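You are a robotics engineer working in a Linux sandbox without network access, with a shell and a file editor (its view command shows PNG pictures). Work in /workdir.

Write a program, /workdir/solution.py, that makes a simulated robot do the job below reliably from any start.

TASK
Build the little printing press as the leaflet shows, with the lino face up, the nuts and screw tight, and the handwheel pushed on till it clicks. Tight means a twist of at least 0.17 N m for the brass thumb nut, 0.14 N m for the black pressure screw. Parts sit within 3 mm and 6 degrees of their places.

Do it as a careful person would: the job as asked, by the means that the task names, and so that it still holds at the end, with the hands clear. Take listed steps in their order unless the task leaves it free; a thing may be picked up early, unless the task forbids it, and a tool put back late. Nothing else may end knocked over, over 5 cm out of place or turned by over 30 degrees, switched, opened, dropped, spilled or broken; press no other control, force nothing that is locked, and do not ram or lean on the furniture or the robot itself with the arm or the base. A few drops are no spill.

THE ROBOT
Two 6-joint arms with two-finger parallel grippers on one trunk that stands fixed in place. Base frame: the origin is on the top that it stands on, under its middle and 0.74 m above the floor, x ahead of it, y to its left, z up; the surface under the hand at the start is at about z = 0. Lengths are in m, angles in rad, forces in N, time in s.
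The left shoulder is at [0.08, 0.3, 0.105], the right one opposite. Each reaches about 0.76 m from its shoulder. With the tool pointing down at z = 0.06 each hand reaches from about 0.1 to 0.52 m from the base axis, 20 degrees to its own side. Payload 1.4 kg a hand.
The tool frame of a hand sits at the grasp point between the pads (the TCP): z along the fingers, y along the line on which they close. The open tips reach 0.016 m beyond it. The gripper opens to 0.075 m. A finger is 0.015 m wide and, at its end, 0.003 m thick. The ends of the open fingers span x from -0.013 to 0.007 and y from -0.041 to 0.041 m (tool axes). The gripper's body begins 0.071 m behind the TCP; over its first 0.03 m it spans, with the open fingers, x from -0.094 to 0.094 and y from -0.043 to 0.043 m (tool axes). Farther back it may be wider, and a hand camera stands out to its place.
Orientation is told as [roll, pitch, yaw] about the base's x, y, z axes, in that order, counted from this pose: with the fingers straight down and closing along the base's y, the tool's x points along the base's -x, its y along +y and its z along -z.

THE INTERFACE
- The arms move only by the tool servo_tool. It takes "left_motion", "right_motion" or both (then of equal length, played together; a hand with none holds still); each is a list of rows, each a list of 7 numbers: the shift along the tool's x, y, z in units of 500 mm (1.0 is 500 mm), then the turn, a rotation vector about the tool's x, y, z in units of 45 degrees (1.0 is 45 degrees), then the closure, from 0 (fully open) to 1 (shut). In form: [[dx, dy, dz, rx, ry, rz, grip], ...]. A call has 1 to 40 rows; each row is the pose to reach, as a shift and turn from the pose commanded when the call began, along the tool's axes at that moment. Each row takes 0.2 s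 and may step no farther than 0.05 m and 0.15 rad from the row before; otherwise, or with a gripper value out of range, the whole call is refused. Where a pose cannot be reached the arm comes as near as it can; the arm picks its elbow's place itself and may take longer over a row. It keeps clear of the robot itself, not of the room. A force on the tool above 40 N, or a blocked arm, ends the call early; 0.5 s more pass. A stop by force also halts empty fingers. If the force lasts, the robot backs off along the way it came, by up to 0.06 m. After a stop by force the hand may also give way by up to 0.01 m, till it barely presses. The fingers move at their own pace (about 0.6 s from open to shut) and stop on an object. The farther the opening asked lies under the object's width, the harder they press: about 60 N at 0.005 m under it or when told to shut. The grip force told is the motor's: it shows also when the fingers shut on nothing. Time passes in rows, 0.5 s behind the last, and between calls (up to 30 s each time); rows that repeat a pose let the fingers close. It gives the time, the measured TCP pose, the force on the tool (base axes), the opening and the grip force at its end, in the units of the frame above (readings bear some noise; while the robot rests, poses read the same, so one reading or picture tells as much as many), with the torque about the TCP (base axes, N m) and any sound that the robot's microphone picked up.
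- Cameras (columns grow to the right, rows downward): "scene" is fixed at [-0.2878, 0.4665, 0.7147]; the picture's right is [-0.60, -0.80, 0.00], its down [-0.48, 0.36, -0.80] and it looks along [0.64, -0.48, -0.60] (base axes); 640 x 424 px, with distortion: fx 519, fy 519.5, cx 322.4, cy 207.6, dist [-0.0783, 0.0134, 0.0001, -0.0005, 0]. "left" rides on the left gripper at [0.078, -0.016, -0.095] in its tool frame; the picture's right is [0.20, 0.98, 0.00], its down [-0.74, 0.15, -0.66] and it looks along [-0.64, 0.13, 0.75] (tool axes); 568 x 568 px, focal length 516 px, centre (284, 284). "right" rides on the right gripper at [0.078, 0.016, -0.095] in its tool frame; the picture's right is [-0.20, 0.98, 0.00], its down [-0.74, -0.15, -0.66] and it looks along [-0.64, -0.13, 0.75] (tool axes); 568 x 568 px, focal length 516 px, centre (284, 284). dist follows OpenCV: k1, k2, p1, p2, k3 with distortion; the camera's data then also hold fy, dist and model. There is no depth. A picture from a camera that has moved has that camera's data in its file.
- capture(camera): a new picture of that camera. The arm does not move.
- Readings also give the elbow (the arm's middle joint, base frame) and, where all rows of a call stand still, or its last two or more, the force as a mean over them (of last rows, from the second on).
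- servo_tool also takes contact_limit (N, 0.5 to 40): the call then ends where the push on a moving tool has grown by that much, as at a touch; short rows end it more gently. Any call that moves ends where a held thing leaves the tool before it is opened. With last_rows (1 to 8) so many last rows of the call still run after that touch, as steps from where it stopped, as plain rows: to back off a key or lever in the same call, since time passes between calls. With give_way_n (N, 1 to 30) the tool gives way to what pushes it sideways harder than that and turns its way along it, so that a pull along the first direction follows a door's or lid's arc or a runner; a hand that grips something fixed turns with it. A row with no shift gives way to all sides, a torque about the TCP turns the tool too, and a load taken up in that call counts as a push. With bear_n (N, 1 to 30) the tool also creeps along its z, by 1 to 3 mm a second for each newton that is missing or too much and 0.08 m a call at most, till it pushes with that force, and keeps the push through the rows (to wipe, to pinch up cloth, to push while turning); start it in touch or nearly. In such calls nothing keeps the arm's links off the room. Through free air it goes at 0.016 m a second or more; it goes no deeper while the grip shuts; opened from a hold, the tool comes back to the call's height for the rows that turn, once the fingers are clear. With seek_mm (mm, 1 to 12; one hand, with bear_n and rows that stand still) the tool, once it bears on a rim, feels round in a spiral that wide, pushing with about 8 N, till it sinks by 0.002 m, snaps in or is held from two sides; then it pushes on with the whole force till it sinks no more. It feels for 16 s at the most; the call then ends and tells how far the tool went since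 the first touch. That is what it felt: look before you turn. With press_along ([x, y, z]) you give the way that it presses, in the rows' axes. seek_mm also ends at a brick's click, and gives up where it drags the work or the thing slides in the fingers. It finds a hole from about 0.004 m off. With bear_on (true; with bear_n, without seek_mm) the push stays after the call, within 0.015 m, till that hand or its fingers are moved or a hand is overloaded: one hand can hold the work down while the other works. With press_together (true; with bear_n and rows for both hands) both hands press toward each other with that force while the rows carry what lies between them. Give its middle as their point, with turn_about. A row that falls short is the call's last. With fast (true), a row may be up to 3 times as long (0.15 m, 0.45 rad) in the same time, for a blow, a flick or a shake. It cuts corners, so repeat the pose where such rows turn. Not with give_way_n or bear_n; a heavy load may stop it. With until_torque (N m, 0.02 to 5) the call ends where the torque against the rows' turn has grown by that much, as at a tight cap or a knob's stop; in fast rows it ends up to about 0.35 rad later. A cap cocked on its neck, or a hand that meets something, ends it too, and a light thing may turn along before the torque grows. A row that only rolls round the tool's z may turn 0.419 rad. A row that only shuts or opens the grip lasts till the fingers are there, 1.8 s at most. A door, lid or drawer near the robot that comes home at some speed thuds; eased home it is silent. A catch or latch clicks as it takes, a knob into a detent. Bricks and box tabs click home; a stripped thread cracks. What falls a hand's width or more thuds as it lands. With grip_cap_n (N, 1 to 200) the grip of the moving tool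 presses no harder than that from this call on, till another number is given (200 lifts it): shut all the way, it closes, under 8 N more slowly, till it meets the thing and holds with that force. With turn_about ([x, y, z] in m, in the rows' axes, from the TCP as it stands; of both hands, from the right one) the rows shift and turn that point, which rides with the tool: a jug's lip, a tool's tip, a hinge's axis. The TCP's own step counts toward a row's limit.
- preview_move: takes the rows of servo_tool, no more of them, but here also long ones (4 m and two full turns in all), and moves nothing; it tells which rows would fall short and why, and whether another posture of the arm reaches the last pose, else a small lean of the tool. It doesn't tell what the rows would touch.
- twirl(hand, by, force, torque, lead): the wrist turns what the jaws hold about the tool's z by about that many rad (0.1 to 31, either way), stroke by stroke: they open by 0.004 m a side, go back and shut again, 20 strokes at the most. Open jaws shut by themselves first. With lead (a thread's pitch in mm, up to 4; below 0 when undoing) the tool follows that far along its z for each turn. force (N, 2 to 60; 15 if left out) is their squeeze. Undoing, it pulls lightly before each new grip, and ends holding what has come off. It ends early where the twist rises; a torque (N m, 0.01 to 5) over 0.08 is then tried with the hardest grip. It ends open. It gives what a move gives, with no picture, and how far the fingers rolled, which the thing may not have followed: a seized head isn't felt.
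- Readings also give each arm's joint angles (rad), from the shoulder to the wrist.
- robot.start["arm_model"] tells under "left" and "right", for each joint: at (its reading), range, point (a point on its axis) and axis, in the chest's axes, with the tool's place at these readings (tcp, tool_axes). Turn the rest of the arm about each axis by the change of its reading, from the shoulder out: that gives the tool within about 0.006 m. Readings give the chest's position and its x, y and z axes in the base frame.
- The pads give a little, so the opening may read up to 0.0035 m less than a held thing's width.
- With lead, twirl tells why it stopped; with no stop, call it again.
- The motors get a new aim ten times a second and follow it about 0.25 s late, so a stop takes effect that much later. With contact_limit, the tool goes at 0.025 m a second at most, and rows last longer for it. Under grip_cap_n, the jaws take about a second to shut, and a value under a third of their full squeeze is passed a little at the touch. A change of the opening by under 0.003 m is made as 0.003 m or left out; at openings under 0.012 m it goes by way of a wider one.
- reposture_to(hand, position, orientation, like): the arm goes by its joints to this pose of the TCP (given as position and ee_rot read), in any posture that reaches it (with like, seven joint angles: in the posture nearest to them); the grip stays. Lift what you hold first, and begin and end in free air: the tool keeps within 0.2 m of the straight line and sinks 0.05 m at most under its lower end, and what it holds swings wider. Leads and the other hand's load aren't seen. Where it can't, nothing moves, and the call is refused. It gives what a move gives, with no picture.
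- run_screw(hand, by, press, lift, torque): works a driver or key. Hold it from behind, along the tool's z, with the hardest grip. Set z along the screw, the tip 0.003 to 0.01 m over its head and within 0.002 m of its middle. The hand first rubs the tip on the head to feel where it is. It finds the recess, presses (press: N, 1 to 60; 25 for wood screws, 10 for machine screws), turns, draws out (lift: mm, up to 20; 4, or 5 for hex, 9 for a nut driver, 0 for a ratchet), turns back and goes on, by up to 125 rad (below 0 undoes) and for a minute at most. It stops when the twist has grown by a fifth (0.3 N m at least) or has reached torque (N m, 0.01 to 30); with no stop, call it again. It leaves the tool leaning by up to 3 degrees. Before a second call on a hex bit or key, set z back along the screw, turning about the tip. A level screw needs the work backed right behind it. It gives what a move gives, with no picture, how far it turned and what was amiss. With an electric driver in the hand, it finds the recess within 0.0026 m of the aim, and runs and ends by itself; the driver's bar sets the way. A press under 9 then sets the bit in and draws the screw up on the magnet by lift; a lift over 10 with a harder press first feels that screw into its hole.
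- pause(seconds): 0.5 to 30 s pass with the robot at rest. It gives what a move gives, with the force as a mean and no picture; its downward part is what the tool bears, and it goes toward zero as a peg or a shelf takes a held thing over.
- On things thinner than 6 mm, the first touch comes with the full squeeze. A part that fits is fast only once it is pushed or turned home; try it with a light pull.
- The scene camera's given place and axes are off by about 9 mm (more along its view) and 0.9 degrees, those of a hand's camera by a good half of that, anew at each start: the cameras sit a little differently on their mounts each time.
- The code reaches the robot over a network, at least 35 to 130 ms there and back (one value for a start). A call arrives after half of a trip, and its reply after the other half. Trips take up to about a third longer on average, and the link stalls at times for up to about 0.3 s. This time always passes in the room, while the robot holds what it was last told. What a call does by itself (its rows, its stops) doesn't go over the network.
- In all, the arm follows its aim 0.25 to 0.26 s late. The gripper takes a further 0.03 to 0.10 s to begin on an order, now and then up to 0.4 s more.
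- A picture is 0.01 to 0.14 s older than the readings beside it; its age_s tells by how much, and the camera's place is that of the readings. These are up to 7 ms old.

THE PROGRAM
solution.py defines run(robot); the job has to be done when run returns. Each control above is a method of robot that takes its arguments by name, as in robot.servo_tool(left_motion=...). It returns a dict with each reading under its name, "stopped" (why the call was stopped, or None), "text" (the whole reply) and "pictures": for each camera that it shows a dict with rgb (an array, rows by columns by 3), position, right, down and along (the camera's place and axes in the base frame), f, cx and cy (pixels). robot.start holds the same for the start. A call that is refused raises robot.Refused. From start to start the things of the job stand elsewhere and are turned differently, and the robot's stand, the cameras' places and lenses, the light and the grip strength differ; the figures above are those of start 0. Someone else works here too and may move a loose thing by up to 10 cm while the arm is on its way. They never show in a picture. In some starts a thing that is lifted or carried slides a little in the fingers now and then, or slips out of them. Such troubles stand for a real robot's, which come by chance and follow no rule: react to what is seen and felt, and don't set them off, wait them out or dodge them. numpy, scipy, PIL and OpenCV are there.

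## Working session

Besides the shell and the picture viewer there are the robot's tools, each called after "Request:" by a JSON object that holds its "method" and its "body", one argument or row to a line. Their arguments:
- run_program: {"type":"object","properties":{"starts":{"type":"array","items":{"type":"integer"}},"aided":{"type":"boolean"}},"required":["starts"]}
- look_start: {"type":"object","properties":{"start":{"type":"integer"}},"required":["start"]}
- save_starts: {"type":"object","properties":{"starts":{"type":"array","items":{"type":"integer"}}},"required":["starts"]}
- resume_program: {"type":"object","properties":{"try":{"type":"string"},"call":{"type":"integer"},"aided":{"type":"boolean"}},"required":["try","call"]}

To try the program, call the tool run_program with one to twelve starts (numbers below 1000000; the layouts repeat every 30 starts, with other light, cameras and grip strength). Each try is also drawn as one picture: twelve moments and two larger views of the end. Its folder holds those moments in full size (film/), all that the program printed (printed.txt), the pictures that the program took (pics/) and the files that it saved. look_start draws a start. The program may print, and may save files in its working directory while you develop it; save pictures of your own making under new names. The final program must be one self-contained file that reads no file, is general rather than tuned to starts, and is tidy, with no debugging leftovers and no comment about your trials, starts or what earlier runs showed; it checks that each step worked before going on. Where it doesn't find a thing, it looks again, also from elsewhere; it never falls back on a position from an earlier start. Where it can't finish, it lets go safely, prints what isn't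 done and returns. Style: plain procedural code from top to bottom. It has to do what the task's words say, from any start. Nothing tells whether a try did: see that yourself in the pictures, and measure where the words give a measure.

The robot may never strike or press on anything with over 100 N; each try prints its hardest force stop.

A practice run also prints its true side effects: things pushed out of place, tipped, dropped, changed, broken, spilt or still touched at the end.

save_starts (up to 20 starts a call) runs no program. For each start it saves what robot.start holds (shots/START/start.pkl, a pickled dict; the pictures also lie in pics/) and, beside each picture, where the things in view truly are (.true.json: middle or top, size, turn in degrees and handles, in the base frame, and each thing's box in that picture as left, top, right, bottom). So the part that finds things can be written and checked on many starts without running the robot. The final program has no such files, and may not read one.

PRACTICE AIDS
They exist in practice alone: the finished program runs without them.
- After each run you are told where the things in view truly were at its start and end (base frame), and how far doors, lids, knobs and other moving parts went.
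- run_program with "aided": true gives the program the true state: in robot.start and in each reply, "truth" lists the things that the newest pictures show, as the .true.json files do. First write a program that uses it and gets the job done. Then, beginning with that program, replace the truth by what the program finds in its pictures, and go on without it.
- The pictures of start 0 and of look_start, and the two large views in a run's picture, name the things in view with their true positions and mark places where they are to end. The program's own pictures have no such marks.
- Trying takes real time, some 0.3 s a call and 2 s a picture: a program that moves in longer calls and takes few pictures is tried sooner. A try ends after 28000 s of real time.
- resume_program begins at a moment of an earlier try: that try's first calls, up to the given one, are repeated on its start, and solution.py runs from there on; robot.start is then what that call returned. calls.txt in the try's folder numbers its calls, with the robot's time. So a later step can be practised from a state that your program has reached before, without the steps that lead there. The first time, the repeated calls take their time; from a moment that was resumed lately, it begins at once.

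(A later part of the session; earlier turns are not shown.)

```bash
cd /workdir; cat src/c_vision.py src/c_with_search.py
```

```text
# ---------------------------------------------------------------- pictures

def make_view(shot, pose):
    """A picture with its camera's pose. The image is scaled so that its grain is about one."""
    rgb = shot["rgb"].astype(np.float32)
    image = np.sqrt(cv2.GaussianBlur(rgb, (0, 0), 0.7) + 4)
    grain = np.median(length(image[:, 2:] - image[:, :-2]))
    return Record(rgb=rgb, image=image / max(grain, 0.05), pose=pose, f=shot["f"], size=np.array(rgb.shape[1::-1]),
                  centre=np.array([shot["cx"], shot["cy"]]) - 0.5, white=np.median(rgb, axis=(0, 1)),
                  screens=[], balls=np.zeros((0, 4)), maps={})


def project(view, points):
    """Pixels of points that are given in the camera's axes."""
    return points[..., :2] / np.maximum(points[..., 2:], 1e-3) * view.f + view.centre


def look_up(image, pixels):
    pixels = pixels.astype(np.float32).reshape(len(pixels), -1, 2)
    return cv2.remap(image, pixels[..., 0], pixels[..., 1], cv2.INTER_LINEAR, borderMode=cv2.BORDER_REPLICATE)


def outline(shape, eye):
    """The edge samples that an eye sees on the shape alone."""
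    towards = eye - shape.edges[:, :3]
    one, two = (np.sum(towards * shape.edges[:, k:k + 3], axis=1) > 0 for k in (6, 9))
    edges = shape.edges[(one ^ two) | (one & two & shape.sharp)]
    return edges[~hidden(shape, eye, edges[:, :3])]


def facing_skin(shape, eye):
    index = np.nonzero(np.sum(unit(eye - shape.skin[:, :3]) * shape.skin[:, 3:], axis=1) > 0.15)[0]
    return index[~hidden(shape, eye, shape.skin[index, :3])]


def in_sight(view, thing, points, screens):
    """Which points of a thing lie in the picture and behind none of the screens."""
    placed = apply(thing.pose, points)
    local = apply(invert(view.pose), placed)
    pixels = project(view, local)
    clear = (pixels > 4).all(1) & (pixels < view.size - 5).all(1) & (local[:, 2] > 0.02)
    eye = view.pose[:3, 3]
    rays, reach = unit(placed - eye), length(placed - eye)[:, None]
    ahead = rays @ (view.balls[:, :3] - eye).T
    clear &= ~((length(view.balls[:, :3] - eye) ** 2 - ahead ** 2 < view.balls[:, 3] ** 2) & (ahead > 0) & (ahead < reach)).any(1)
    for screen in screens:
        middle = apply(screen.pose, screen.shape.centre) - eye
        near = clear & (middle @ middle - (rays @ middle) ** 2 < (screen.shape.radius + 2 * MM) ** 2)
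        if screen is not thing and near.any():
            back = invert(screen.pose)
            clear[near] = ~hidden(screen.shape, apply(back, eye), apply(back, placed[near]), screen.swell)
    return clear


def screens_of(view, things):
    """What may hide something in a view: the given things, and the hands as they stood then."""
    return list(things) + [Record(shape=shape, pose=view.pose @ pose, swell=swell) for shape, pose, swell in view.screens]


def edge_pixels(view, relative, edges):
    """Camera points, pixels and image normals of edge samples."""
    points = apply(relative, edges[:, :3])
    pixels = project(view, points)
    along = unit(project(view, points + 0.1 * MM * edges[:, 3:6] @ relative[:3, :3].T) - pixels)
    return points, pixels, along[:, ::-1] * [1, -1]


def seen_edges(view, thing, things):
    edges = outline(thing.shape, apply(invert(thing.pose), view.pose[:3, 3]))
    return edges[in_sight(view, thing, edges[:, :3], screens_of(view, things))]


def match_edges(view, pixels, normals, width):
    """For each sample: the offset to the likeliest edge across it, and how good that edge is."""
    reach = int(max(3, 2.5 * width))
    offsets = np.arange(-reach - 1, reach + 1.01, 0.5)
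    line = pixels[:, None] + offsets[:, None] * normals[:, None]
    aside = normals[:, None, ::-1] * [1, -1]
    strands = [look_up(view.image, line + k * aside) for k in (-2, 0, 2)]
    profile = sum(strands) / 3
    across = length(profile[:, 3:-1] - profile[:, 1:-3])
    along = length((strands[2] - strands[0])[:, 2:-2]) / 4
    offsets = offsets[2:-2]
    peak = np.zeros_like(across)
    peak[:, 1:-1] = (across[:, 1:-1] > across[:, :-2]) & (across[:, 1:-1] >= across[:, 2:])
    worth = peak * across ** 2 / (across ** 2 + 2 + 2 * along ** 2) * np.exp(-0.5 * (offsets / width) ** 2)
    best, rows = worth.argmax(1).clip(1, len(offsets) - 2), np.arange(len(pixels))
    a, b, c = (across[rows, best + k] for k in (-1, 0, 1))
    return offsets[best] + 0.25 * np.clip((a - c) / np.minimum(a - 2 * b + c, -1e-6), -2, 2), worth[rows, best]


def tie(first, on_first, second, on_second, spread):
    """A belief that two places coincide, within spread (mm and degrees, in their own axes)."""
    return first, on_first, second, on_second, 1 / (np.array(spread) * np.repeat([MM, PI / 180], 3))


def adjust(free, sights, ties, things, widths):
    """Moves the free views and things till the edges of all sights (view, thing) lie on the pictures' edges.

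    Gives the covariance of the first of them, in its own axes."""
    place = {id(item): slice(6 * k, 6 * k + 6) for k, item in enumerate(free)}

    def spread_out(*parts):
        rows = np.zeros((len(parts[0][1]), 6 * len(free)))
        for item, columns in parts:
            if id(item) in place:
                rows[:, place[id(item)]] += columns
        return rows

    for round_, width in enumerate(widths):
        if round_ % 2 == 0:
            samples = [seen_edges(view, thing, things) for view, thing in sights]
        slopes, misses, worths = [np.zeros((0, 6 * len(free)))], [[]], [[]]
        for (view, thing), edges in zip(sights, samples):
            if len(edges) < 6:
                continue
            relative = invert(view.pose) @ thing.pose
            points, pixels, normals = edge_pixels(view, relative, edges)
            miss, worth = match_edges(view, pixels, normals, width)
            pull = np.c_[normals, -np.sum(normals * points[:, :2], axis=1) / points[:, 2]] * view.f / points[:, 2:]
            own = pull @ relative[:3, :3]
            slopes.append(spread_out((thing, np.c_[own, np.cross(edges[:, :3], own)]),
                                     (view, -np.c_[pull, np.cross(points, pull)])))
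            misses.append(miss)
            worths.append(worth / max(1, width / 1.5) ** 2)
        slopes, misses, worths = np.vstack(slopes), np.concatenate(misses), np.concatenate(worths)
        stiffness, drive = np.eye(6 * len(free)) * 1e-3, np.zeros(6 * len(free))
        for first, on_first, second, on_second, weights in ties:
            rows = weights[:, None] * spread_out((first, -adjoint(invert(on_first))), (second, adjoint(invert(on_second))))
            stiffness += rows.T @ rows
            drive -= rows.T @ (weights * twist(invert(first.pose @ on_first) @ second.pose @ on_second))
        step = np.zeros(6 * len(free))
        for _ in range(4):
            weighted = slopes.T * (worths / (1 + ((misses - slopes @ step) / (0.5 * width)) ** 2))
            step = np.linalg.solve(weighted @ slopes + stiffness, weighted @ misses + drive)
        for item in free:
            item.pose = item.pose @ untwist(step[place[id(item)]])
    return invert(weighted @ slopes + stiffness)[:6, :6]



def fit_score(view, thing, things):
    """How well the picture bears out a thing's edges, most of all its silhouette, and the share of them in sight."""
    eye = apply(invert(thing.pose), view.pose[:3, 3])
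    whole = outline(thing.shape, eye)
    edges = whole[in_sight(view, thing, whole[:, :3], screens_of(view, things))]
    if len(edges) < 12:
        return 0, 0
    _, pixels, normals = edge_pixels(view, invert(view.pose) @ thing.pose, edges)
    misses, worths = match_edges(view, pixels, normals, 3)
    hits = worths * (np.abs(misses) < 1.2)
    rim = np.prod([np.sum((eye - edges[:, :3]) * edges[:, k:k + 3], axis=1) for k in (6, 9)], axis=0) < 0
    present = np.average(np.minimum(hits / 0.5, 1), weights=0.3 + rim)
    return 0.4 * hits.sum() / (worths.sum() + 0.1) + 0.6 * present, len(edges) / len(whole)

# ---------------------------------------------------------------- searching pictures

TINTS = ["green", "bronze", "brass", "black", "red", "steel", "wood", "print"]
BORDER = 100


def ramp(values, none, full):
    return np.clip((values - none) / (full - none), 0, 1)


def tint_fits(view, colours):
    """For each tint, how well the colours fit it."""
    red, light, blue = np.moveaxis(np.log((colours + 3) / (view.white + 3)), -1, 0)
    warm, yellow = red - light, light - blue
    plain = ramp(np.abs(warm - 0.03) + np.abs(yellow) + 0.06 * np.minimum(light, 0), 0.22, 0.1)
    return [ramp(warm, -0.08, -0.2), ramp(yellow, 0.3, 0.55) * ramp(yellow - warm, 0.05, 0.25),
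            ramp(yellow, 0.3, 0.5) * ramp(yellow - 1.6 * warm, -0.05, 0.2), plain * ramp(light, -0.25, -0.6),
            ramp(warm - yellow, 0.15, 0.45), plain * ramp(light, -1.3, -0.7), ramp(warm, 0.12, 0.25) * ramp(yellow, 0.1, 0.25),
            ramp(warm, 0.015, 0.05) * ramp(yellow, 0.2, 0.11)]


def tint_score(view, thing, things):
    """How well the picture bears out a thing's colours."""
    shape = thing.shape
    index = facing_skin(shape, apply(invert(thing.pose), view.pose[:3, 3]))
    index = index[in_sight(view, thing, shape.skin[index, :3], screens_of(view, things))]
    if len(index) < 4:
        return 0
    pixels = project(view, apply(invert(view.pose) @ thing.pose, shape.skin[index, :3]))
    fits = tint_fits(view, look_up(cv2.blur(view.rgb, (3, 3)), pixels)[:, 0])
    return np.mean([fits[TINTS.index(tint)][k] for k, tint in enumerate(shape.tint[index])])


def edge_maps(view, size):
    """For eight directions, how clearly an edge runs by each pixel."""
    small = cv2.resize(view.image, size, interpolation=cv2.INTER_AREA)
    right, down = cv2.Sobel(small, -1, 1, 0) / 8, cv2.Sobel(small, -1, 0, 1) / 8
    cosine, sine = (right ** 2 - down ** 2).sum(2), (2 * right * down).sum(2)
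    power = np.hypot(cosine, sine) + 1e-6
    crest = np.maximum(np.sqrt(power) - 0.8 * cv2.blur(np.sqrt(power), (7, 7)), 0) ** 2
    fits = [np.maximum(0, (cosine * np.cos(turn) + sine * np.sin(turn)) / power) ** 2 for turn in np.arange(8) * PI / 4]
    return [cv2.GaussianBlur(cv2.dilate(fit * crest / (crest + 0.25), np.ones((3, 3))), (0, 0), 0.8) for fit in fits]


def feature_maps(view, shrink):
    """Edge and tint maps at a reduced size, with a neutral value on the fingers and round the picture."""
    if shrink not in view.maps:
        size = tuple(view.size // shrink)
        maps = np.array(edge_maps(view, size) + tint_fits(view, cv2.resize(view.rgb, size, interpolation=cv2.INTER_AREA)), np.float32)
        covered = np.zeros(size[::-1], np.uint8)
        for shape, pose, _ in view.screens[:1]:
            for solid in shape.solids:
                cv2.fillConvexPoly(covered, cv2.convexHull((project(view, apply(pose, solid)) / shrink).astype(np.int32)), 1)
        maps[:, cv2.dilate(covered, np.ones((3, 3))) > 0] = 0.3
        view.maps[shrink] = np.pad(maps, ((0, 0), (BORDER, BORDER), (BORDER, BORDER)), constant_values=0.3)
    return view.maps[shrink]


def features(shape, eye):
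    """A sample of the edges and skin that show from about this eye: points, edge directions and tint channels."""
    way = eye - shape.centre
    key = (*np.round(unit(way) * 8), length(way) < 4 * shape.radius)
    if key not in shape.outlines:
        chance = np.random.default_rng(0)
        edges, skin = outline(shape, eye), facing_skin(shape, eye)
        edges, skin = edges[np.resize(chance.permutation(len(edges)), 72)], np.resize(chance.permutation(skin), 24)
        shape.outlines[key] = (np.vstack([edges[:, :3], shape.skin[skin, :3]]), edges[:, 3:6],
                               [8 + TINTS.index(tint) for tint in shape.tint[skin]])
    return shape.outlines[key]


def slide(view, shape, poses, reach, coarsest=3):
    """Shifts each pose by up to reach pixels to where it fits the picture best. Gives (score, pose), best first."""
    relative = invert(view.pose) @ poses
    middles = apply_all(relative, shape.centre[None])[:, 0]
    shrink = 2 ** int(np.clip(np.log2(shape.radius * view.f / length(middles[0]) / 13), 1, coarsest))
    points, directions, tints = map(np.array, zip(*[features(shape, invert(pose)[:3, 3]) for pose in relative]))
    pixels = project(view, apply_all(relative, points))
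    along = project(view, apply_all(relative, points[:, :72] + 0.1 * MM * directions)) - pixels[:, :72]
    channels = np.hstack([np.round(np.arctan2(along[..., 1], along[..., 0]) * 8 / PI + 4).astype(int) % 8, tints])
    maps, reach = feature_maps(view, shrink), int(reach / shrink) + 1
    windows = np.lib.stride_tricks.sliding_window_view(maps, (2 * reach + 1,) * 2, axis=(1, 2))
    corners = (((pixels + 0.5) / shrink).astype(int) + BORDER - reach).clip(0, np.array(windows.shape[2:0:-1]) - 1)
    found = []
    for pose, middle, channel, corner in zip(relative, middles, channels, corners):
        scores = windows[channel, corner[:, 1], corner[:, 0]].mean(0)
        shift = np.array(np.unravel_index(scores.argmax(), scores.shape))[::-1] - reach
        ray = np.append(middle[:2] / middle[2] + shift * shrink / view.f, 1)
        found.append((scores.max(), view.pose @ rigid(np.cross(unit(middle), unit(ray))) @ pose))
    return sorted(found, key=lambda entry: -entry[0])


def likely_shifts(view, things, screens, reach):
    """The three shifts of up to reach that best bring the edges of some things, taken together, onto the picture's."""
    seen = [edge_pixels(view, invert(view.pose) @ thing.pose, seen_edges(view, thing, screens)) for thing in things]
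    points, _, normals = map(np.vstack, zip(*seen))
    if len(points) < 12:
        return []
    chosen = np.random.default_rng(0).permutation(len(points))[:250]
    points, normals = points[chosen], normals[chosen]
    across = np.linspace(-reach, reach, 2 * int(np.clip(reach * view.f / np.median(points[:, 2]) / 3, 2, 16)) + 1)
    shifts = box(across, across, np.linspace(-reach, reach, 9))
    maps = feature_maps(view, 2)
    cells = ((project(view, points + shifts[:, None]) + 0.5) / 2 + BORDER).astype(int).clip(0, maps.shape[1] - 1)
    channels = np.round(np.arctan2(normals[:, 1], normals[:, 0]) * 8 / PI).astype(int) % 8
    scores = maps[channels, cells[..., 1], cells[..., 0]].mean(1) - 0.03 * (length(shifts) / reach) ** 2
    best = []
    for _ in range(3):
        best.append(shifts[scores.argmax()])
        scores[length(shifts - best[-1]) < reach / 3] = -1
    return [view.pose[:3, :3] @ shift for shift in best]


def resting(shape, up, height=0):
    """The pose of a shape that rests this way up, with its middle over the origin."""
    pose = rigid(unit(np.cross(up, Z) + 1e-6 * X) * angle_between(up, Z)) @ moved(-shape.centre)
    return moved((height - apply(pose, shape.corners)[:, 2].min()) * Z) @ pose


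def rest_poses(kind, ups, step=10):
    """The different looking poses of a kind on a level top."""
    poses = []
    for up in ups:
        upright = abs(up @ kind.axis) > 0.99
        turns = np.arange(0, 360 / len(kind.twins) if upright else 360, 360 if upright and kind.round else step)
        poses += list(spin(2, np.radians(turns)) @ resting(kind.shape, up))
    return np.array(poses)


def search(view, kind, height, wanted):
    """Likely poses of a kind on a top at this height, at the places that are wanted. Gives (score, pose), best first."""
    found = []
    poses, eye = rest_poses(kind, kind.ups), view.pose[:3, 3]
    fitting = feature_maps(view, 4)[8 + TINTS.index(kind.tint), BORDER:, BORDER:]
    for pixel in itertools.product(range(55, view.size[0], 92), range(55, 400, 92)):
        ray = view.pose[:3, :3] @ np.append((pixel - view.centre) / view.f, 1)
        place = eye + ray * (eye[2] - height - kind.shape.centre[2]) / max(-ray[2], 0.01)
        column, row = np.array(pixel) // 4
        if wanted(place) and (fitting[max(row - 14, 0):row + 14, max(column - 14, 0):column + 14] > 0.45).sum() > 8:
            found += slide(view, kind.shape, moved((*place[:2], height)) @ poses, 52)[:3]
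    return sorted(found, key=lambda entry: -entry[0])
```

```bash
cd /workdir; cat src/f_looking.py src/g_finding.py
```

```text
# ---------------------------------------------------------------- looking with the hand cameras

ORIGIN = Record(pose=HERE)
BOARD_TOP = 0.006
ERROR_SPREAD = np.array([0.04] * 6 + [0.06] * 6 + [0.003, 0.003, 0.006] + [0.008] * 3)


def make_thing(shape, pose, kind=None):
    return Record(shape=shape, pose=pose, kind=kind, swell=-MM, state="loose" if kind and kind.grips else "fixed")


def middle_of(thing):
    return apply(thing.pose, thing.shape.centre)


def scenery():
    return world.fixtures[:2] + world.parts


def anchor(thing, spread, pose=None):
    """A belief that a thing's middle is about where it is now, or at this pose. spread is in the base's axes."""
    pose = thing.pose if pose is None else pose
    place = moved(apply(pose, thing.shape.centre))
    return tie(ORIGIN, place, thing, invert(pose) @ place, spread)


def add_screens(view, arm, joints):
    """Tells a view where the robot is in its way."""
    partner = other(arm)
    view.screens = [(fingers_shape(round(arm.opening / MM)), invert(arm.eye), 0.7 * MM),
                    (hand_of(partner), invert(view.pose) @ tool_at(partner, partner.joints), 2 * MM)]
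    middles = np.vstack([balls(each, at)[:len(ARM_BALLS)] for each, at in ((arm, joints), (partner, partner.joints))])
    view.balls = np.vstack([np.c_[middles, np.tile(RADII[:len(ARM_BALLS)], 2)], POLE])
    return view


def foreseen(arm, joints):
    """The view, without its picture, that an arm would have in a posture."""
    view = Record(pose=camera_at(arm, joints), f=arm.sample.f, size=arm.sample.size, centre=arm.sample.centre)
    return add_screens(view, arm, joints)


def snap(arm):
    """Takes a picture. Its white is the colour of the grey board."""
    shot = world.robot.capture(camera=arm.name)["pictures"][arm.name]
    view = add_screens(make_view(shot, camera_at(arm, arm.joints)), arm, arm.joints)
    view.arm, view.joints = arm, arm.joints
    if world.fixtures:
        board = world.fixtures[1]
        points = box(np.arange(-160, 125, 10), np.arange(-370, 375, 10), [1.5]) * MM
        points = points[in_sight(view, board, points, screens_of(view, scenery()))]
        if len(points) > 25:
            arm.white = np.median(look_up(view.rgb, project(view, apply(invert(view.pose) @ board.pose, points))), axis=(0, 1))
    view.white = view.white if arm.white is None else arm.white
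    return view


def viewpoints(arm, targets, near, far, count=8000):
    """Random postures whose camera has a target above the fingers. Gives joints, camera poses and costs."""
    ways = unit(world.chance.normal(size=(count, 3)))
    ways[:, 2] = -np.abs(ways[:, 2])
    right = unit(np.cross(ways, world.chance.normal(size=(count, 3))))
    cameras = np.tile(HERE, (count, 1, 1))
    cameras[:, :3] = np.stack([right, np.cross(ways, right), ways, targets - ways * world.chance.uniform(near, far, (count, 1))], 2)
    cameras = cameras[(cameras[:, 2, 3] > 0.04) & (ways[:, 2] < -0.1)] @ rigid(-0.24 * X)
    joints = joints_for(arm, cameras @ invert(arm.eye))
    costs = strain(arm, joints, 0.06) + 0.15 * length(joints - arm.joints)
    return tuple(values[np.isfinite(costs)] for values in (joints, cameras, costs))


def go_to_best(arm, joints, costs, judge):
    """Goes to the cheapest posture that has room, with what judge adds to its cost."""
    ranked = []
    for k in np.argsort(costs)[:400]:
        room, lowest = clearance(arm, joints[k:k + 1])
        if room[0] > 1.2 * world.margin and lowest[0] > 0.03 + world.margin:
            ranked.append((costs[k] + judge(joints[k]), k))
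            if len(ranked) == 30:
                break
    for cost, k in sorted(ranked)[:4]:
        if np.isfinite(cost):
            try:
                return travel(arm, joints[k])
            except Trouble as trouble:
                print(trouble)
    raise Trouble("the %s arm finds no place to look from" % arm.name)


def share_in_sight(view, thing):
    whole = outline(thing.shape, apply(invert(thing.pose), view.pose[:3, 3]))[::3, :3]
    return in_sight(view, thing, whole, screens_of(view, scenery())).mean()


def look_at(arm, thing, near, far, dislike):
    """A picture of a thing. dislike rates postures by their joints and the ways from the thing to the camera."""
    joints, cameras, costs = viewpoints(arm, middle_of(thing), near, far)
    ways = cameras[:, :3, 3] - middle_of(thing)
    costs += dislike(joints, unit(ways)) + 5 * length(ways)
    go_to_best(arm, joints, costs, lambda posture: 5 * (1 - share_in_sight(foreseen(arm, posture), thing)))
    return snap(arm)


def shaken(shape, poses, count, spread):
    """Each pose, and count more that stray from it by about spread."""
    strays = world.chance.normal(size=(count, 6)) * spread * np.repeat([MM, PI / 180], 3)
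    return np.array([moved(stray[:3]) @ turned_about(apply(pose, shape.centre), stray[3:]) @ pose
                     for pose in poses for stray in np.vstack([np.zeros(6), strays])])


def best_fit(view, thing, poses, spread):
    """Leaves a thing at the pose near these that fits a picture best. Gives its score and its share in sight."""
    fits = []
    starts = slide(view, thing.shape, shaken(thing.shape, poses, 12, np.minimum(spread, 5) * 0.7), 22, 1)
    for thing.pose in [pose for _, pose in starts[:3]] + [poses[0]]:
        belief = anchor(thing, spread)
        widest = np.clip(thing.shape.radius / length(middle_of(thing) - view.pose[:3, 3]) * 15, 2.5, 6)
        for _ in range(4):
            before = thing.pose
            adjust([thing], [(view, thing)], [belief], scenery(), np.geomspace(widest, 1, 8))
            if length(apply(thing.pose, thing.shape.corners) - apply(before, thing.shape.corners)).max() < 2 * MM:
                break
        score, share = fit_score(view, thing, scenery())
        fits.append((score + 0.3 * tint_score(view, thing, scenery()), score, share, thing.pose))
        if fits[-1][0] > 1.17:
            break
    _, score, share, thing.pose = max(fits, key=lambda fit: fit[0])
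    return score, share


# ---------------------------------------------------------------- calibration

def find_fingers(arm, views):
    """Finds where the camera sits on the hand, from the outline of the open fingers."""
    shape = Record(**vars(fingers_shape(round(FULL_OPENING / MM))))
    keep = (shape.edges[:, 2] > -0.038) & (np.abs(shape.edges[:, 5]) + (shape.edges[:, 2] > 0.0155) > 0.3)
    shape.edges, shape.sharp = shape.edges[keep], shape.sharp[keep]
    fingers = make_thing(shape, invert(arm.lens))
    belief = tie(ORIGIN, fingers.pose @ arm.lens, fingers, arm.lens, (4, 4, 6, 0.35, 0.35, 0.35))
    views = [Record(**{**vars(view), "pose": HERE, "screens": [], "balls": POLE[:0]}) for view in views]
    points, _, normals = edge_pixels(views[0], fingers.pose, seen_edges(views[0], fingers, []))
    shifts = box(np.arange(-12, 12.1, 0.75), np.arange(-12, 12.1, 0.75), np.arange(-15, 15.1, 1.5)) * MM
    pixels, scores = project(views[0], points + shifts[:, None]), 0
    for view in views[:3]:
        slopes = np.dstack(np.gradient(cv2.GaussianBlur(view.image.mean(2), (0, 0), 1.7))[::-1])
        scores += np.abs(np.sum(look_up(slopes, pixels) * normals, axis=2)).clip(0, 3).mean(1)
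    fingers.pose = moved(shifts[scores.argmax()]) @ fingers.pose
    adjust([fingers], [(view, fingers) for view in views], [belief], [], (4, 3, 2, 2, 1.5, 1, 1, 1))
    arm.eye = invert(fingers.pose)


def fit_arms():
    """Fits both arms' errors to all sightings of the frame, and the frame's place, too, till parts are placed by it."""
    def misses(values):
        frame = world.frame.pose @ untwist(values[36:])
        rows = [values[:36] / np.tile(ERROR_SPREAD, 2), frame[2, :2] / 0.002, [(frame[2, 3] - BOARD_TOP) / 0.002]]
        rows.append(values[36:] * 1e5 * bool(world.parts))
        for arm, errors in zip(world.arms, (values[:18], values[18:36])):
            if arm.sightings:
                joints, frames, weights = map(np.array, zip(*arm.sightings))
                off = frames @ invert(frame) @ camera_at(arm, joints, errors)
                off = np.c_[off[:, :3, 3], (off[:, (2, 0, 1), (1, 2, 0)] - off[:, (1, 2, 0), (2, 0, 1)]) / 2]
                rows.append(np.einsum("nij,nj->ni", weights, off).ravel())
        return np.concatenate(rows)

    start = np.concatenate([arm.errors for arm in world.arms] + [np.zeros(6)])
    values = least_squares(misses, start, loss="soft_l1", f_scale=2, x_scale=0.01, max_nfev=15).x
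    world.arms[0].errors, world.arms[1].errors = values[:18], values[18:36]
    for thing in world.fixtures:
        thing.pose = thing.pose @ untwist(values[36:])


def note_sighting(view):
    """Uses a view that stands rightly to the frame to calibrate the arm."""
    loose = tie(ORIGIN, view.pose, view, HERE, (20, 20, 20, 5, 5, 5))
    pose, covariance = view.pose, adjust([view], [(view, world.frame)], [loose], scenery(), (1,))
    covariance, view.pose = 9 * covariance + np.diag([MM] * 3 + [0.004] * 3) ** 2, pose
    view.arm.sightings.append((view.joints, invert(view.pose) @ world.frame.pose, invert(np.linalg.cholesky(covariance))))
    fit_arms()


def sight_frame(view):
    """Finds the frame near its known place in a picture, and calibrates with it."""
    frame, known = world.frame, world.frame.pose
    poses = shaken(frame.shape, [known], 40, np.repeat([10, 4], 3) / np.sqrt(1 + len(view.arm.sightings)))
    score, share = best_fit(view, frame, [pose for _, pose in slide(view, frame.shape, poses, 80)[:4]], (30, 30, 30, 6, 6, 6))
    found, frame.pose = frame.pose, known
    if score > 0.73 and share > 0.4:
        view.pose = known @ invert(found) @ view.pose
        note_sighting(view)
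    return score, share


def find_frame():
    """Looks over the table between the arms till the frame shows."""
    kind = make_kind("frame", frame_shape(), "green", [Z], [])
    for attempt in range(10):
        arm = world.arms[attempt % 2]
        park(other(arm))
        target = np.array([0.35, 0, 0.05]) + world.chance.normal(0, (0.03, 0.1, 0)) * (attempt > 1)
        joints, cameras, costs = viewpoints(arm, target, 0.36, 0.44)
        costs += 10 * length(cameras[:, :3, 3] - (0.2, 0.2 * arm.side, 0.36))
        go_to_best(arm, joints, costs, lambda posture: 0)
        view = snap(arm)
        found = search(view, kind, BOARD_TOP, lambda place: length(place - target) < 0.35)
        world.frame = make_thing(kind.shape, HERE, kind)
        if found and best_fit(view, world.frame, [pose for _, pose in found[:8]], (30, 30, 30, 8, 8, 8))[0] > 0.73:
            pose = world.frame.pose if world.frame.pose[0, 0] > 0 else world.frame.pose @ rigid(PI * Z)
            world.fixtures = [world.frame, make_thing(board_shape(), pose), make_thing(surroundings_shape(), pose)]
            world.frame.pose = pose
            return note_sighting(view)
    raise Trouble("the press frame was not found")


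def calibrate(arm):
    """Looks at the frame from postures that differ as much as they can."""
    park(other(arm))
    views = [arm.sample]

    def sameness(joints, ways):
        earlier = np.array([sighting[0] for sighting in arm.sightings] + [arm.joints])
        return 2 * np.exp(-length(joints[:, None] - earlier).min(1)) + 10 * np.maximum(0.4 - ways[:, 2], 0)

    while len(arm.sightings) < 7:
        if len(views) > 16:
            raise Trouble("the %s camera does not make out the frame" % arm.name)
        views.append(look_at(arm, world.frame, 0.33 if len(arm.sightings) < 3 else 0.25, 0.4, sameness))
        sight_frame(views[-1])
    find_fingers(arm, views)

# ---------------------------------------------------------------- finding the parts

CELLS = box(np.arange(0, 600, 20), np.arange(-620, 621, 20), [20]) * MM


def promise(places):
    """How likely a part lies at these places: most of all on the board, and between it and the robot."""
    board, surroundings = world.fixtures[1:]
    local = apply(invert(board.pose), places)
    beyond = np.maximum(np.abs(local[:, :2] - (-0.07, 0)) - (0.24, 0.41), 0)
    taken = (depth(surroundings.shape, local) < 0) | (np.abs(local[:, :2]) < (0.08, 0.05)).all(1)
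    for base in [POLE[0]] + [arm.base for arm in world.arms]:
        taken |= length(places[:, :2] - base[:2]) < 0.06
    return np.exp(-length(beyond) / 0.02) * ~taken


def cells_in_sight(view):
    """The table's cells that a view shows well, with the room round them."""
    near = (length(CELLS - view.pose[:3, 3]) < 0.45) & (unit(view.pose[:3, 3] - CELLS)[:, 2] > 0.5)
    near[near] = in_sight(view, ORIGIN, CELLS[near], screens_of(view, [world.frame]))
    return cv2.erode(near.reshape(30, -1).astype(np.uint8), np.ones((3, 3))).ravel() > 0


def survey_view():
    """A picture of as much as possible of the table that still needs a look."""
    choices = []
    for arm in world.arms:
        targets = CELLS[world.chance.choice(len(CELLS), 4000, p=world.unseen / world.unseen.sum())]
        joints, cameras, costs = viewpoints(arm, targets, 0.27, 0.36, len(targets))
        pixels = project(arm.sample, apply_all(invert(cameras), CELLS))
        ways = cameras[:, None, :3, 3] - CELLS
        shown = (np.abs(pixels - (284, 130)) < (240, 100)).all(2) & (length(ways) < 0.43) & (unit(ways)[..., 2] > 0.55)
        choices.append((arm, joints, costs, shown @ world.unseen * (1 + 0.5 * (arm is world.looker))))
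    arm, joints, costs, worth = max(choices, key=lambda choice: choice[3].max(initial=0))
    world.looker, weights = arm, world.unseen * 15 / worth.max()
    park(other(arm))
    ranks = (costs - worth * 15 / worth.max()).argsort().argsort()
    go_to_best(arm, joints, ranks * 0.002, lambda posture: -weights @ cells_in_sight(foreseen(arm, posture)))
    view = snap(arm)
    world.unseen *= np.where(cells_in_sight(view), 0.1, 1)
    world.unseen *= 1 - 0.3 * np.exp(-(length(np.cross(unit(CELLS - view.pose[:3, 3]), view.pose[:3, 2])) / 0.4) ** 2)
    return view


def map_ground():
    """Notes the highest and the lowest level that a loose part can rest on, all over the table."""
    world.ground = widened(height_map(world.fixtures[:2] + [part for part in world.parts if part.state == "fitted"]), 5)
    world.floor = -widened(-height_map(world.fixtures[1:2]), 5)


def credit(view, part, score, share):
    """How much a sighting of a loose part is worth: nothing where it cannot be one."""
    points = apply(part.pose, part.shape.hull_points)
    tint = tint_score(view, part, scenery())
    if score < 0.68 or share < 0.55 or tint < 0.5 or points[:, 2].min() < -0.012:
        return 0
    if any(gap(thing.shape, thing.pose, part.shape, part.pose) < -0.003 for thing in world.fixtures[::2]):
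        return 0
    floating = max(0, headroom(world.ground, points) - 0.005, -headroom(world.floor, points) - 0.003)
    misses = sum(kind is part.kind and length(place - middle_of(part)) < 0.015 for kind, place in world.mistakes)
    return max(0, score + 0.3 * tint + 0.15 * share + 0.06 * np.log2(part.shape.radius / 0.02) - 20 * floating - 0.05 * misses)


def note_part(part):
    """Lists a newly seen part, unless something better is known in its place or enough of its kind are."""
    rivals = [rival for rival in world.parts if rival.state != "held" and (
        length(middle_of(rival) - middle_of(part)) < 0.015 or gap(rival.shape, rival.pose, part.shape, part.pose) < -0.004)]
    if sum(known.kind is part.kind for known in without(world.parts, rivals)) == sum(step.name == part.kind.name for step in STEPS):
        rivals += loose_parts(part.kind)[-1:] or [world.frame]
    if all(rival.state == "loose" and rival.credit < part.credit for rival in rivals):
        world.parts = without(world.parts, rivals) + [part]


def spot_parts(view, kinds):
    """Searches a picture for parts of these kinds."""
    eye = view.pose[:3, 3]
    for kind in kinds:
        found = search(view, kind, BOARD_TOP + 0.003, lambda place: length(place - eye) < 0.5 and abs(place[1]) < 0.65)
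        found, tried = [(apply(pose, kind.shape.centre), pose) for score, pose in found if score > 0.58], []
        for place, _ in found:
            if len(tried) < 4 and all(length(place - earlier) > 0.03 for earlier in tried):
                tried.append(place)
                part = make_thing(kind.shape, HERE, kind)
                known, world.parts = world.parts, [rival for rival in world.parts if rival.state != "loose"]
                fit = best_fit(view, part, [pose for near, pose in found if length(near - place) < 0.02][:3], (20, 20, 5, 8, 8, 20))
                part.credit, world.parts = credit(view, part, *fit), known
                if part.credit > 1.1:
                    note_part(part)


def loose_parts(kind):
    return sorted((part for part in world.parts if part.kind is kind and part.state == "loose"), key=lambda part: -part.credit)


def survey():
    """Looks over the table till it is covered, so that no part is in the way unseen."""
    for _ in range(24):
        if world.unseen.sum() < 0.1 * promise(CELLS).sum():
            return
        spot_parts(survey_view(), world.kinds.values())


def forget(part):
    """Takes a part off the list, and asks for a new look round the place where it was."""
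    world.parts, part.state = without(world.parts, [part]), "lost"
    near = np.exp(-(length(CELLS[:, :2] - middle_of(part)[:2]) / 0.12) ** 4)
    world.unseen = np.maximum(world.unseen, 3 * near * (promise(CELLS) > 0))


def doubt(part):
    """Forgets a part, and trusts later sightings in its place less."""
    world.mistakes.append((part.kind, middle_of(part)))
    forget(part)


def examine(view, part):
    """Fits a loose part anew on a close picture, whichever way up it lies. Tells whether it is there."""
    kind, guess = part.kind, part.pose
    height = apply(guess, kind.shape.corners)[:, 2].min()
    rests = [moved((*middle_of(part)[:2], height)) @ rest_poses(kind, [up]) for up in kind.ups]
    fits = []
    for groups in ([guess[None]] + rests, [shaken(kind.shape, poses, 12, np.array([0, 0, 0, 15, 15, 4])) for poses in rests]):
        for poses in groups:
            starts = [pose for _, pose in slide(view, kind.shape, poses, 60)[:3]] if len(poses) > 1 or kind.round else [guess]
            worth = credit(view, part, *best_fit(view, part, starts, (20, 20, 5, 10, 10, 20)))
            fits.append((worth + 0.1 * np.log(1 + len(seen_edges(view, part, []))) * (worth > 0), worth, part.pose))
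        _, part.credit, pose = max(fits, key=lambda fit: fit[0])
        if part.credit > 1.3:
            break
    part.pose = pose if part.credit else guess
    return part.credit > 0


def inspect(part):
    """Takes a close look at a loose part, and another from elsewhere if it does not show."""
    place, tried = middle_of(part), [np.zeros(3)]
    arms = sorted(world.arms, key=lambda arm: abs(length(place - arm.base) - 0.3))
    for arm in (arms[0], arms[0], arms[1]):
        park(other(arm))
        try:
            view = look_at(arm, part, 0.16 + part.shape.radius, 0.22 + part.shape.radius,
                           lambda joints, ways: 8 * (ways[:, 2] - 0.8) ** 2 + 2 * (ways @ np.array(tried).T).max(1))
        except Trouble as trouble:
            print(trouble)
            continue
        tried.append(unit(view.pose[:3, 3] - place))
        if examine(view, part) and part.credit > 1.2:
            return True
        if len(tried) > 2:
            break
    return False


def find(kind):
    """A loose part of this kind, seen from close by."""
    for _ in range(16):
        candidates = loose_parts(kind)
        if not candidates:
            world.unseen = world.unseen + 0.01 * promise(CELLS)
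            spot_parts(survey_view(), world.kinds.values())
        elif inspect(candidates[0]):
            return candidates[0]
        else:
            doubt(candidates[0])
    raise Trouble("no %s was found" % kind.name)
```

```bash
cd /workdir; cat src/h_planning.py
```

```text
# ---------------------------------------------------------------- choosing grasps
# The hand comes and goes straight from above, so a map of heights tells where it has room.

MAP_CORNER, MAP_SIZE = np.array([-0.2, -0.9]), np.array([1000, 1800])
HOVER = 0.045


def height_map(things):
    """The top of the highest thing over each square millimetre."""
    heights = np.zeros(MAP_SIZE, np.float32)
    for thing in things:
        for solid, planes in zip(thing.shape.solids, np.split(thing.shape.planes, thing.shape.first[1:])):
            corners = (apply(thing.pose, solid)[:, :2] - MAP_CORNER) / MM
            low, high = (np.clip(end, 0, MAP_SIZE).astype(int) for end in (corners.min(0), corners.max(0) + 2))
            patch = np.s_[low[0]:high[0], low[1]:high[1]]
            normals = planes[:, :3] @ thing.pose[:3, :3].T
            rise = np.where(np.abs(normals[:, 2]) < 1e-6, 1e-6, normals[:, 2])
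            cells = np.moveaxis(np.mgrid[patch], 0, 2) * MM + MAP_CORNER
            levels = (normals @ thing.pose[:3, 3] - planes[:, 3] - cells @ normals[:, :2].T) / rise
            top = levels[..., rise > 0].min(2)
            heights[patch] = np.maximum(heights[patch], top * (top > levels[..., rise < 0].max(2)))
    return heights


def widened(heights, radius):
    return cv2.dilate(heights, cv2.getStructuringElement(cv2.MORPH_ELLIPSE, (2 * radius + 1,) * 2))


def headroom(heights, points):
    """How far the lowest of some points is above the map."""
    cells = ((points[..., :2] - MAP_CORNER) / MM + 0.5).astype(int).clip(0, MAP_SIZE - 1)
    return (points[..., 2] - heights[cells[..., 0], cells[..., 1]]).min(-1)


def maps_around(part, tight, roomy, resting=False):
    """Maps of all but a part, widened by the room that the hand needs and by the room that it likes."""
    heights = height_map(obstacles(part))
    sink = headroom(heights, apply(part.pose, part.shape.hull_points)) if resting else 0
    heights += np.clip(sink, -0.006, 0.005) * (sink < 0.005)
    return widened(heights, tight), widened(heights, roomy)


def reach_costs(arm, tools, shifts):
    """The strain of the worst posture that the tools have at these shifts."""
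    costs, partner = np.zeros(tools.shape[:-2]), other(arm)
    for shift in shifts:
        open_ = np.isfinite(costs)
        joints = joints_for(arm, moved(shift) @ tools[open_])
        if partner.held:
            joints[~(ball_gap(balls(arm, joints), RADII, balls(partner, partner.joints), RADII) > 0.03)] = np.nan
        costs[open_] = np.maximum(costs[open_], strain(arm, joints, 0.02 if arm.held else 0.06))
    return costs


def way_out(tool):
    """The steepest way up along the faces that the fingers close on."""
    return unit(Z - tool[2, 1] * tool[:3, 1])


def grasp_costs(arm, kind, grasps, pose, maps, shifts, drop=0, releasing=False):
    """For each twin and grasp on a part at a pose: a cost, and how far above the pose the hand has to stop."""
    tools = (pose @ kind.twins)[:, None] @ grasps.poses
    slants, stops = np.abs(tools[..., :3, 1] @ unit(shifts[0])), np.zeros(tools.shape[:2])
    costs = np.where((tools[..., 2, 2] < 0.2) & (slants < (0.2 if releasing else 0.6)), 0.4 * (1 + tools[..., 2, 2]) + 2 * slants, np.inf)
    costs[np.isfinite(costs)] += reach_costs(arm, tools[np.isfinite(costs)], shifts)
    for failure in world.failures:
        costs += 2 * np.exp(-np.sum(((tools - failure) / [0.7, 0.7, 0.7, 0.03]) ** 2, axis=(2, 3)))
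    for t, g in zip(*np.nonzero(np.isfinite(costs))):
        opening = min(grasps.widths[g] + 7, 75) if releasing else grasps.openings[g]
        points = apply(tools[t, g].astype(np.float32), hand_points(arm.side, int(grasps.widths[g]), int(opening)))
        if slants[t, g] > 0.1:
            points = np.vstack([points, points + 0.02 * way_out(tools[t, g])])
        stops[t, g] = max(0, MM - headroom(maps[0], points))
        squeeze = np.clip(2 * MM - stops[t, g] - headroom(maps[1], points), 0, 0.008)
        costs[t, g] += np.inf if stops[t, g] > drop else 80 * stops[t, g] + 150 * squeeze
    return costs, stops


def grasps_of(kind):
    """The grasps on a kind in which the pads have enough to hold and the rest of the hand keeps off."""
    if kind.grasps is None:
        pad = box(np.arange(-12, 6.5), [0], np.arange(-8, 16)) * MM
        pad = pad[depth(fingers_shape(0), pad + MM * Y) < 0]
        rows = []
        for closing, width, middles in kind.grips:
            for middle, turn, reach, sign in itertools.product(middles, np.arange(0, 360, 7.5), (13, 9, 2), (1, -1)[:2 - kind.round]):
                ahead = rigid(closing * np.radians(turn))[:3, :3] @ np.roll(closing, 1)
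                pose = from_axes(np.cross(sign * closing, ahead), sign * closing, ahead, np.multiply(middle, MM)) @ moved((MM, 0, -reach * MM))
                area = min((depth(kind.shape, apply(pose, pad + side * (width / 2 - 1) * MM * Y)) < 0).sum() for side in (1, -1))
                lever = length(np.multiply(middle, MM) - kind.shape.centre)
                if area > 24 and gap(hand_shape(1, width + 7), pose, kind.shape, HERE) > 1.5 * MM:
                    cost = 40 / area + 100 * lever * (1 + kind.weight) / np.sqrt(area) + 0.3 * (reach > 9) + 0.6 * (width < 12)
                    rows.append((pose, width, min(75, np.ptp(kind.shape.corners @ closing) / MM + 12), cost))
        kind.grasps = Record(**dict(zip(("poses", "widths", "openings", "costs"), map(np.array, zip(*rows)))))
    return kind.grasps


def fitted(name):
    return next((part for part in world.parts if part.state == "fitted" and part.kind.name == name), None)


def base_of(step):
    return fitted(step.base) or world.frame


def base_pose(step):
    """The frame's pose as the part that a step builds on has it."""
    base = base_of(step)
    return base.pose if base is world.frame else base.pose @ invert(base.step.seat)


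def way_of(step):
    return world.frame.pose[:3, :3] @ step.way


def seat_costs(arm, kind, grasps, step, maps):
    """For each twin and grasp: the cost of setting a part in, and how far above its seat it is let go."""
    shifts = [way_of(step) * (step.gates[0] + 0.005), np.zeros(3)]
    costs, stops = grasp_costs(arm, kind, grasps, base_pose(step) @ step.entry, maps, shifts, step.drop, True)
    return np.where(arm.side * step.way[1] < 0, np.inf, costs), stops


def free_spots(part, count):
    """Places on the board with room round them, spread over what the arms reach."""
    taken = height_map(obstacles(part)) > BOARD_TOP + 0.004
    room = cv2.distanceTransform((~taken).astype(np.uint8), cv2.DIST_L2, 3) * MM
    inset = part.shape.radius / MM
    spots = apply(world.fixtures[1].pose, box(np.arange(inset - 165, 100, 10), np.arange(-300, 301, 10), [0]) * MM)
    cells = ((spots[:, :2] - MAP_CORNER) / MM).astype(int)
    space = np.minimum(room[cells[:, 0], cells[:, 1]] - part.shape.radius, length(spots[:, :2] - middle_of(world.frame)[:2]) - 0.11)
    chosen = []
    for aim in np.linspace(-0.15, 0.2, count):
        worth = space.clip(None, 0.04) - 0.15 * length(spots[:, :2] - (0.25, aim)) - (space < 0.012)
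        chosen.append(spots[worth.argmax()])
    return np.unique(chosen, axis=0)


def table_costs(arm, kind, grasps, poses):
    """For each pose on the open table and each grasp: a rough cost of the best twin."""
    costs = np.full((len(poses), len(kind.twins), len(grasps.poses)), np.inf)
    corners = np.array([hand_shape(arm.side, int(opening)).corners for opening in grasps.openings])
    for k, pose in enumerate(poses):
        tools = (pose @ kind.twins)[:, None] @ grasps.poses
        lowest = np.einsum("tgd,gnd->tgn", tools[..., 2, :3], corners).min(2) + tools[..., 2, 3]
        fine = (tools[..., 2, 2] < -0.2) & (np.abs(tools[..., 2, 1]) < 0.2) & (lowest > BOARD_TOP + 0.5 * MM)
        costs[k][fine] = reach_costs(arm, tools[fine], [HOVER * Z, 0 * Z]) + 0.8 * (1 + tools[fine][:, 2, 2])
    return costs.min(1)


def table_poses(part):
    """Steady poses in which a part can be put down."""
    kind = part.kind
    ups = {"screw": [X], "nut": [Z, -Z, X], "handwheel": [Y, -Y]}.get(kind.name, kind.ups)
    return np.array([moved(spot) @ pose for spot in free_spots(part, 3) for pose in rest_poses(kind, ups, 30)])


def regrasp_costs(part, picks, seats, toll):
    """Poses to put a part down in, and for each of them, each arm and each grasp the cost of going on that way."""
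    kind, grasps = part.kind, grasps_of(part.kind)
    poses, maps = table_poses(part), maps_around(part, 2, 8)
    table = np.stack([table_costs(arm, kind, grasps, poses) for arm in world.arms], axis=1)
    checked = set()
    while True:
        onward = seats
        for _ in range(4):
            values = (table + grasps.costs + onward).min((1, 2)) + toll
            through = table + values[:, None, None]
            onward = np.minimum(seats, through.min(0))
        first = (through + picks).min((1, 2)).argmin()
        second = (through + table[first] + grasps.costs).min((1, 2)).argmin()
        if {first, second} <= checked or len(checked) > 24:
            return poses, through
        for k in {first, second} - checked:
            checked.add(k)
            table[k] = [grasp_costs(arm, kind, grasps, poses[k], maps, [HOVER * Z, 0 * Z], MM)[0].min(0) for arm in world.arms]


def plan(part, step, toll):
    """The arm and grasp to take a part with, and the poses to put it down in, best first, if it cannot go straight in.

    toll is the cost of putting it down and taking it anew."""
    kind, grasps = part.kind, grasps_of(part.kind)
    near, far = maps_around(part, 2, 8, True), maps_around(part, 2, 4)
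    picks, stops = np.swapaxes([grasp_costs(arm, kind, grasps, part.pose, near, [HOVER * Z, 0 * Z], 3 * MM) for arm in world.arms], 0, 1)
    picks += grasps.costs + 400 * stops
    onward = seats = np.array([seat_costs(arm, kind, grasps, step, far)[0].min(0) for arm in world.arms])
    if not (picks.min(1) + seats).min() < (seats + grasps.costs).min() + toll + 1:
        poses, through = regrasp_costs(part, picks.min(1), seats, toll)
        onward = np.minimum(seats, through.min(0))
    totals = picks + onward[:, None]
    if not np.isfinite(totals.min()):
        doubt(part)
        raise Trouble("there is no way to take the %s to its place" % kind.name)
    a, t, g = np.unravel_index(totals.argmin(), totals.shape)
    pose = invert(part.pose) @ moved(stops[a, t, g] * Z) @ part.pose @ kind.twins[t] @ grasps.poses[g]
    grasp = Record(pose=pose, width=grasps.widths[g], opening=grasps.openings[g], cost=totals.min())
    if onward[a, g] == seats[a, g]:
        return world.arms[a], grasp, []
    return world.arms[a], grasp, [poses[k] for k in np.argsort(through[:, a, g])[:12] if np.isfinite(through[k, a, g])]
```

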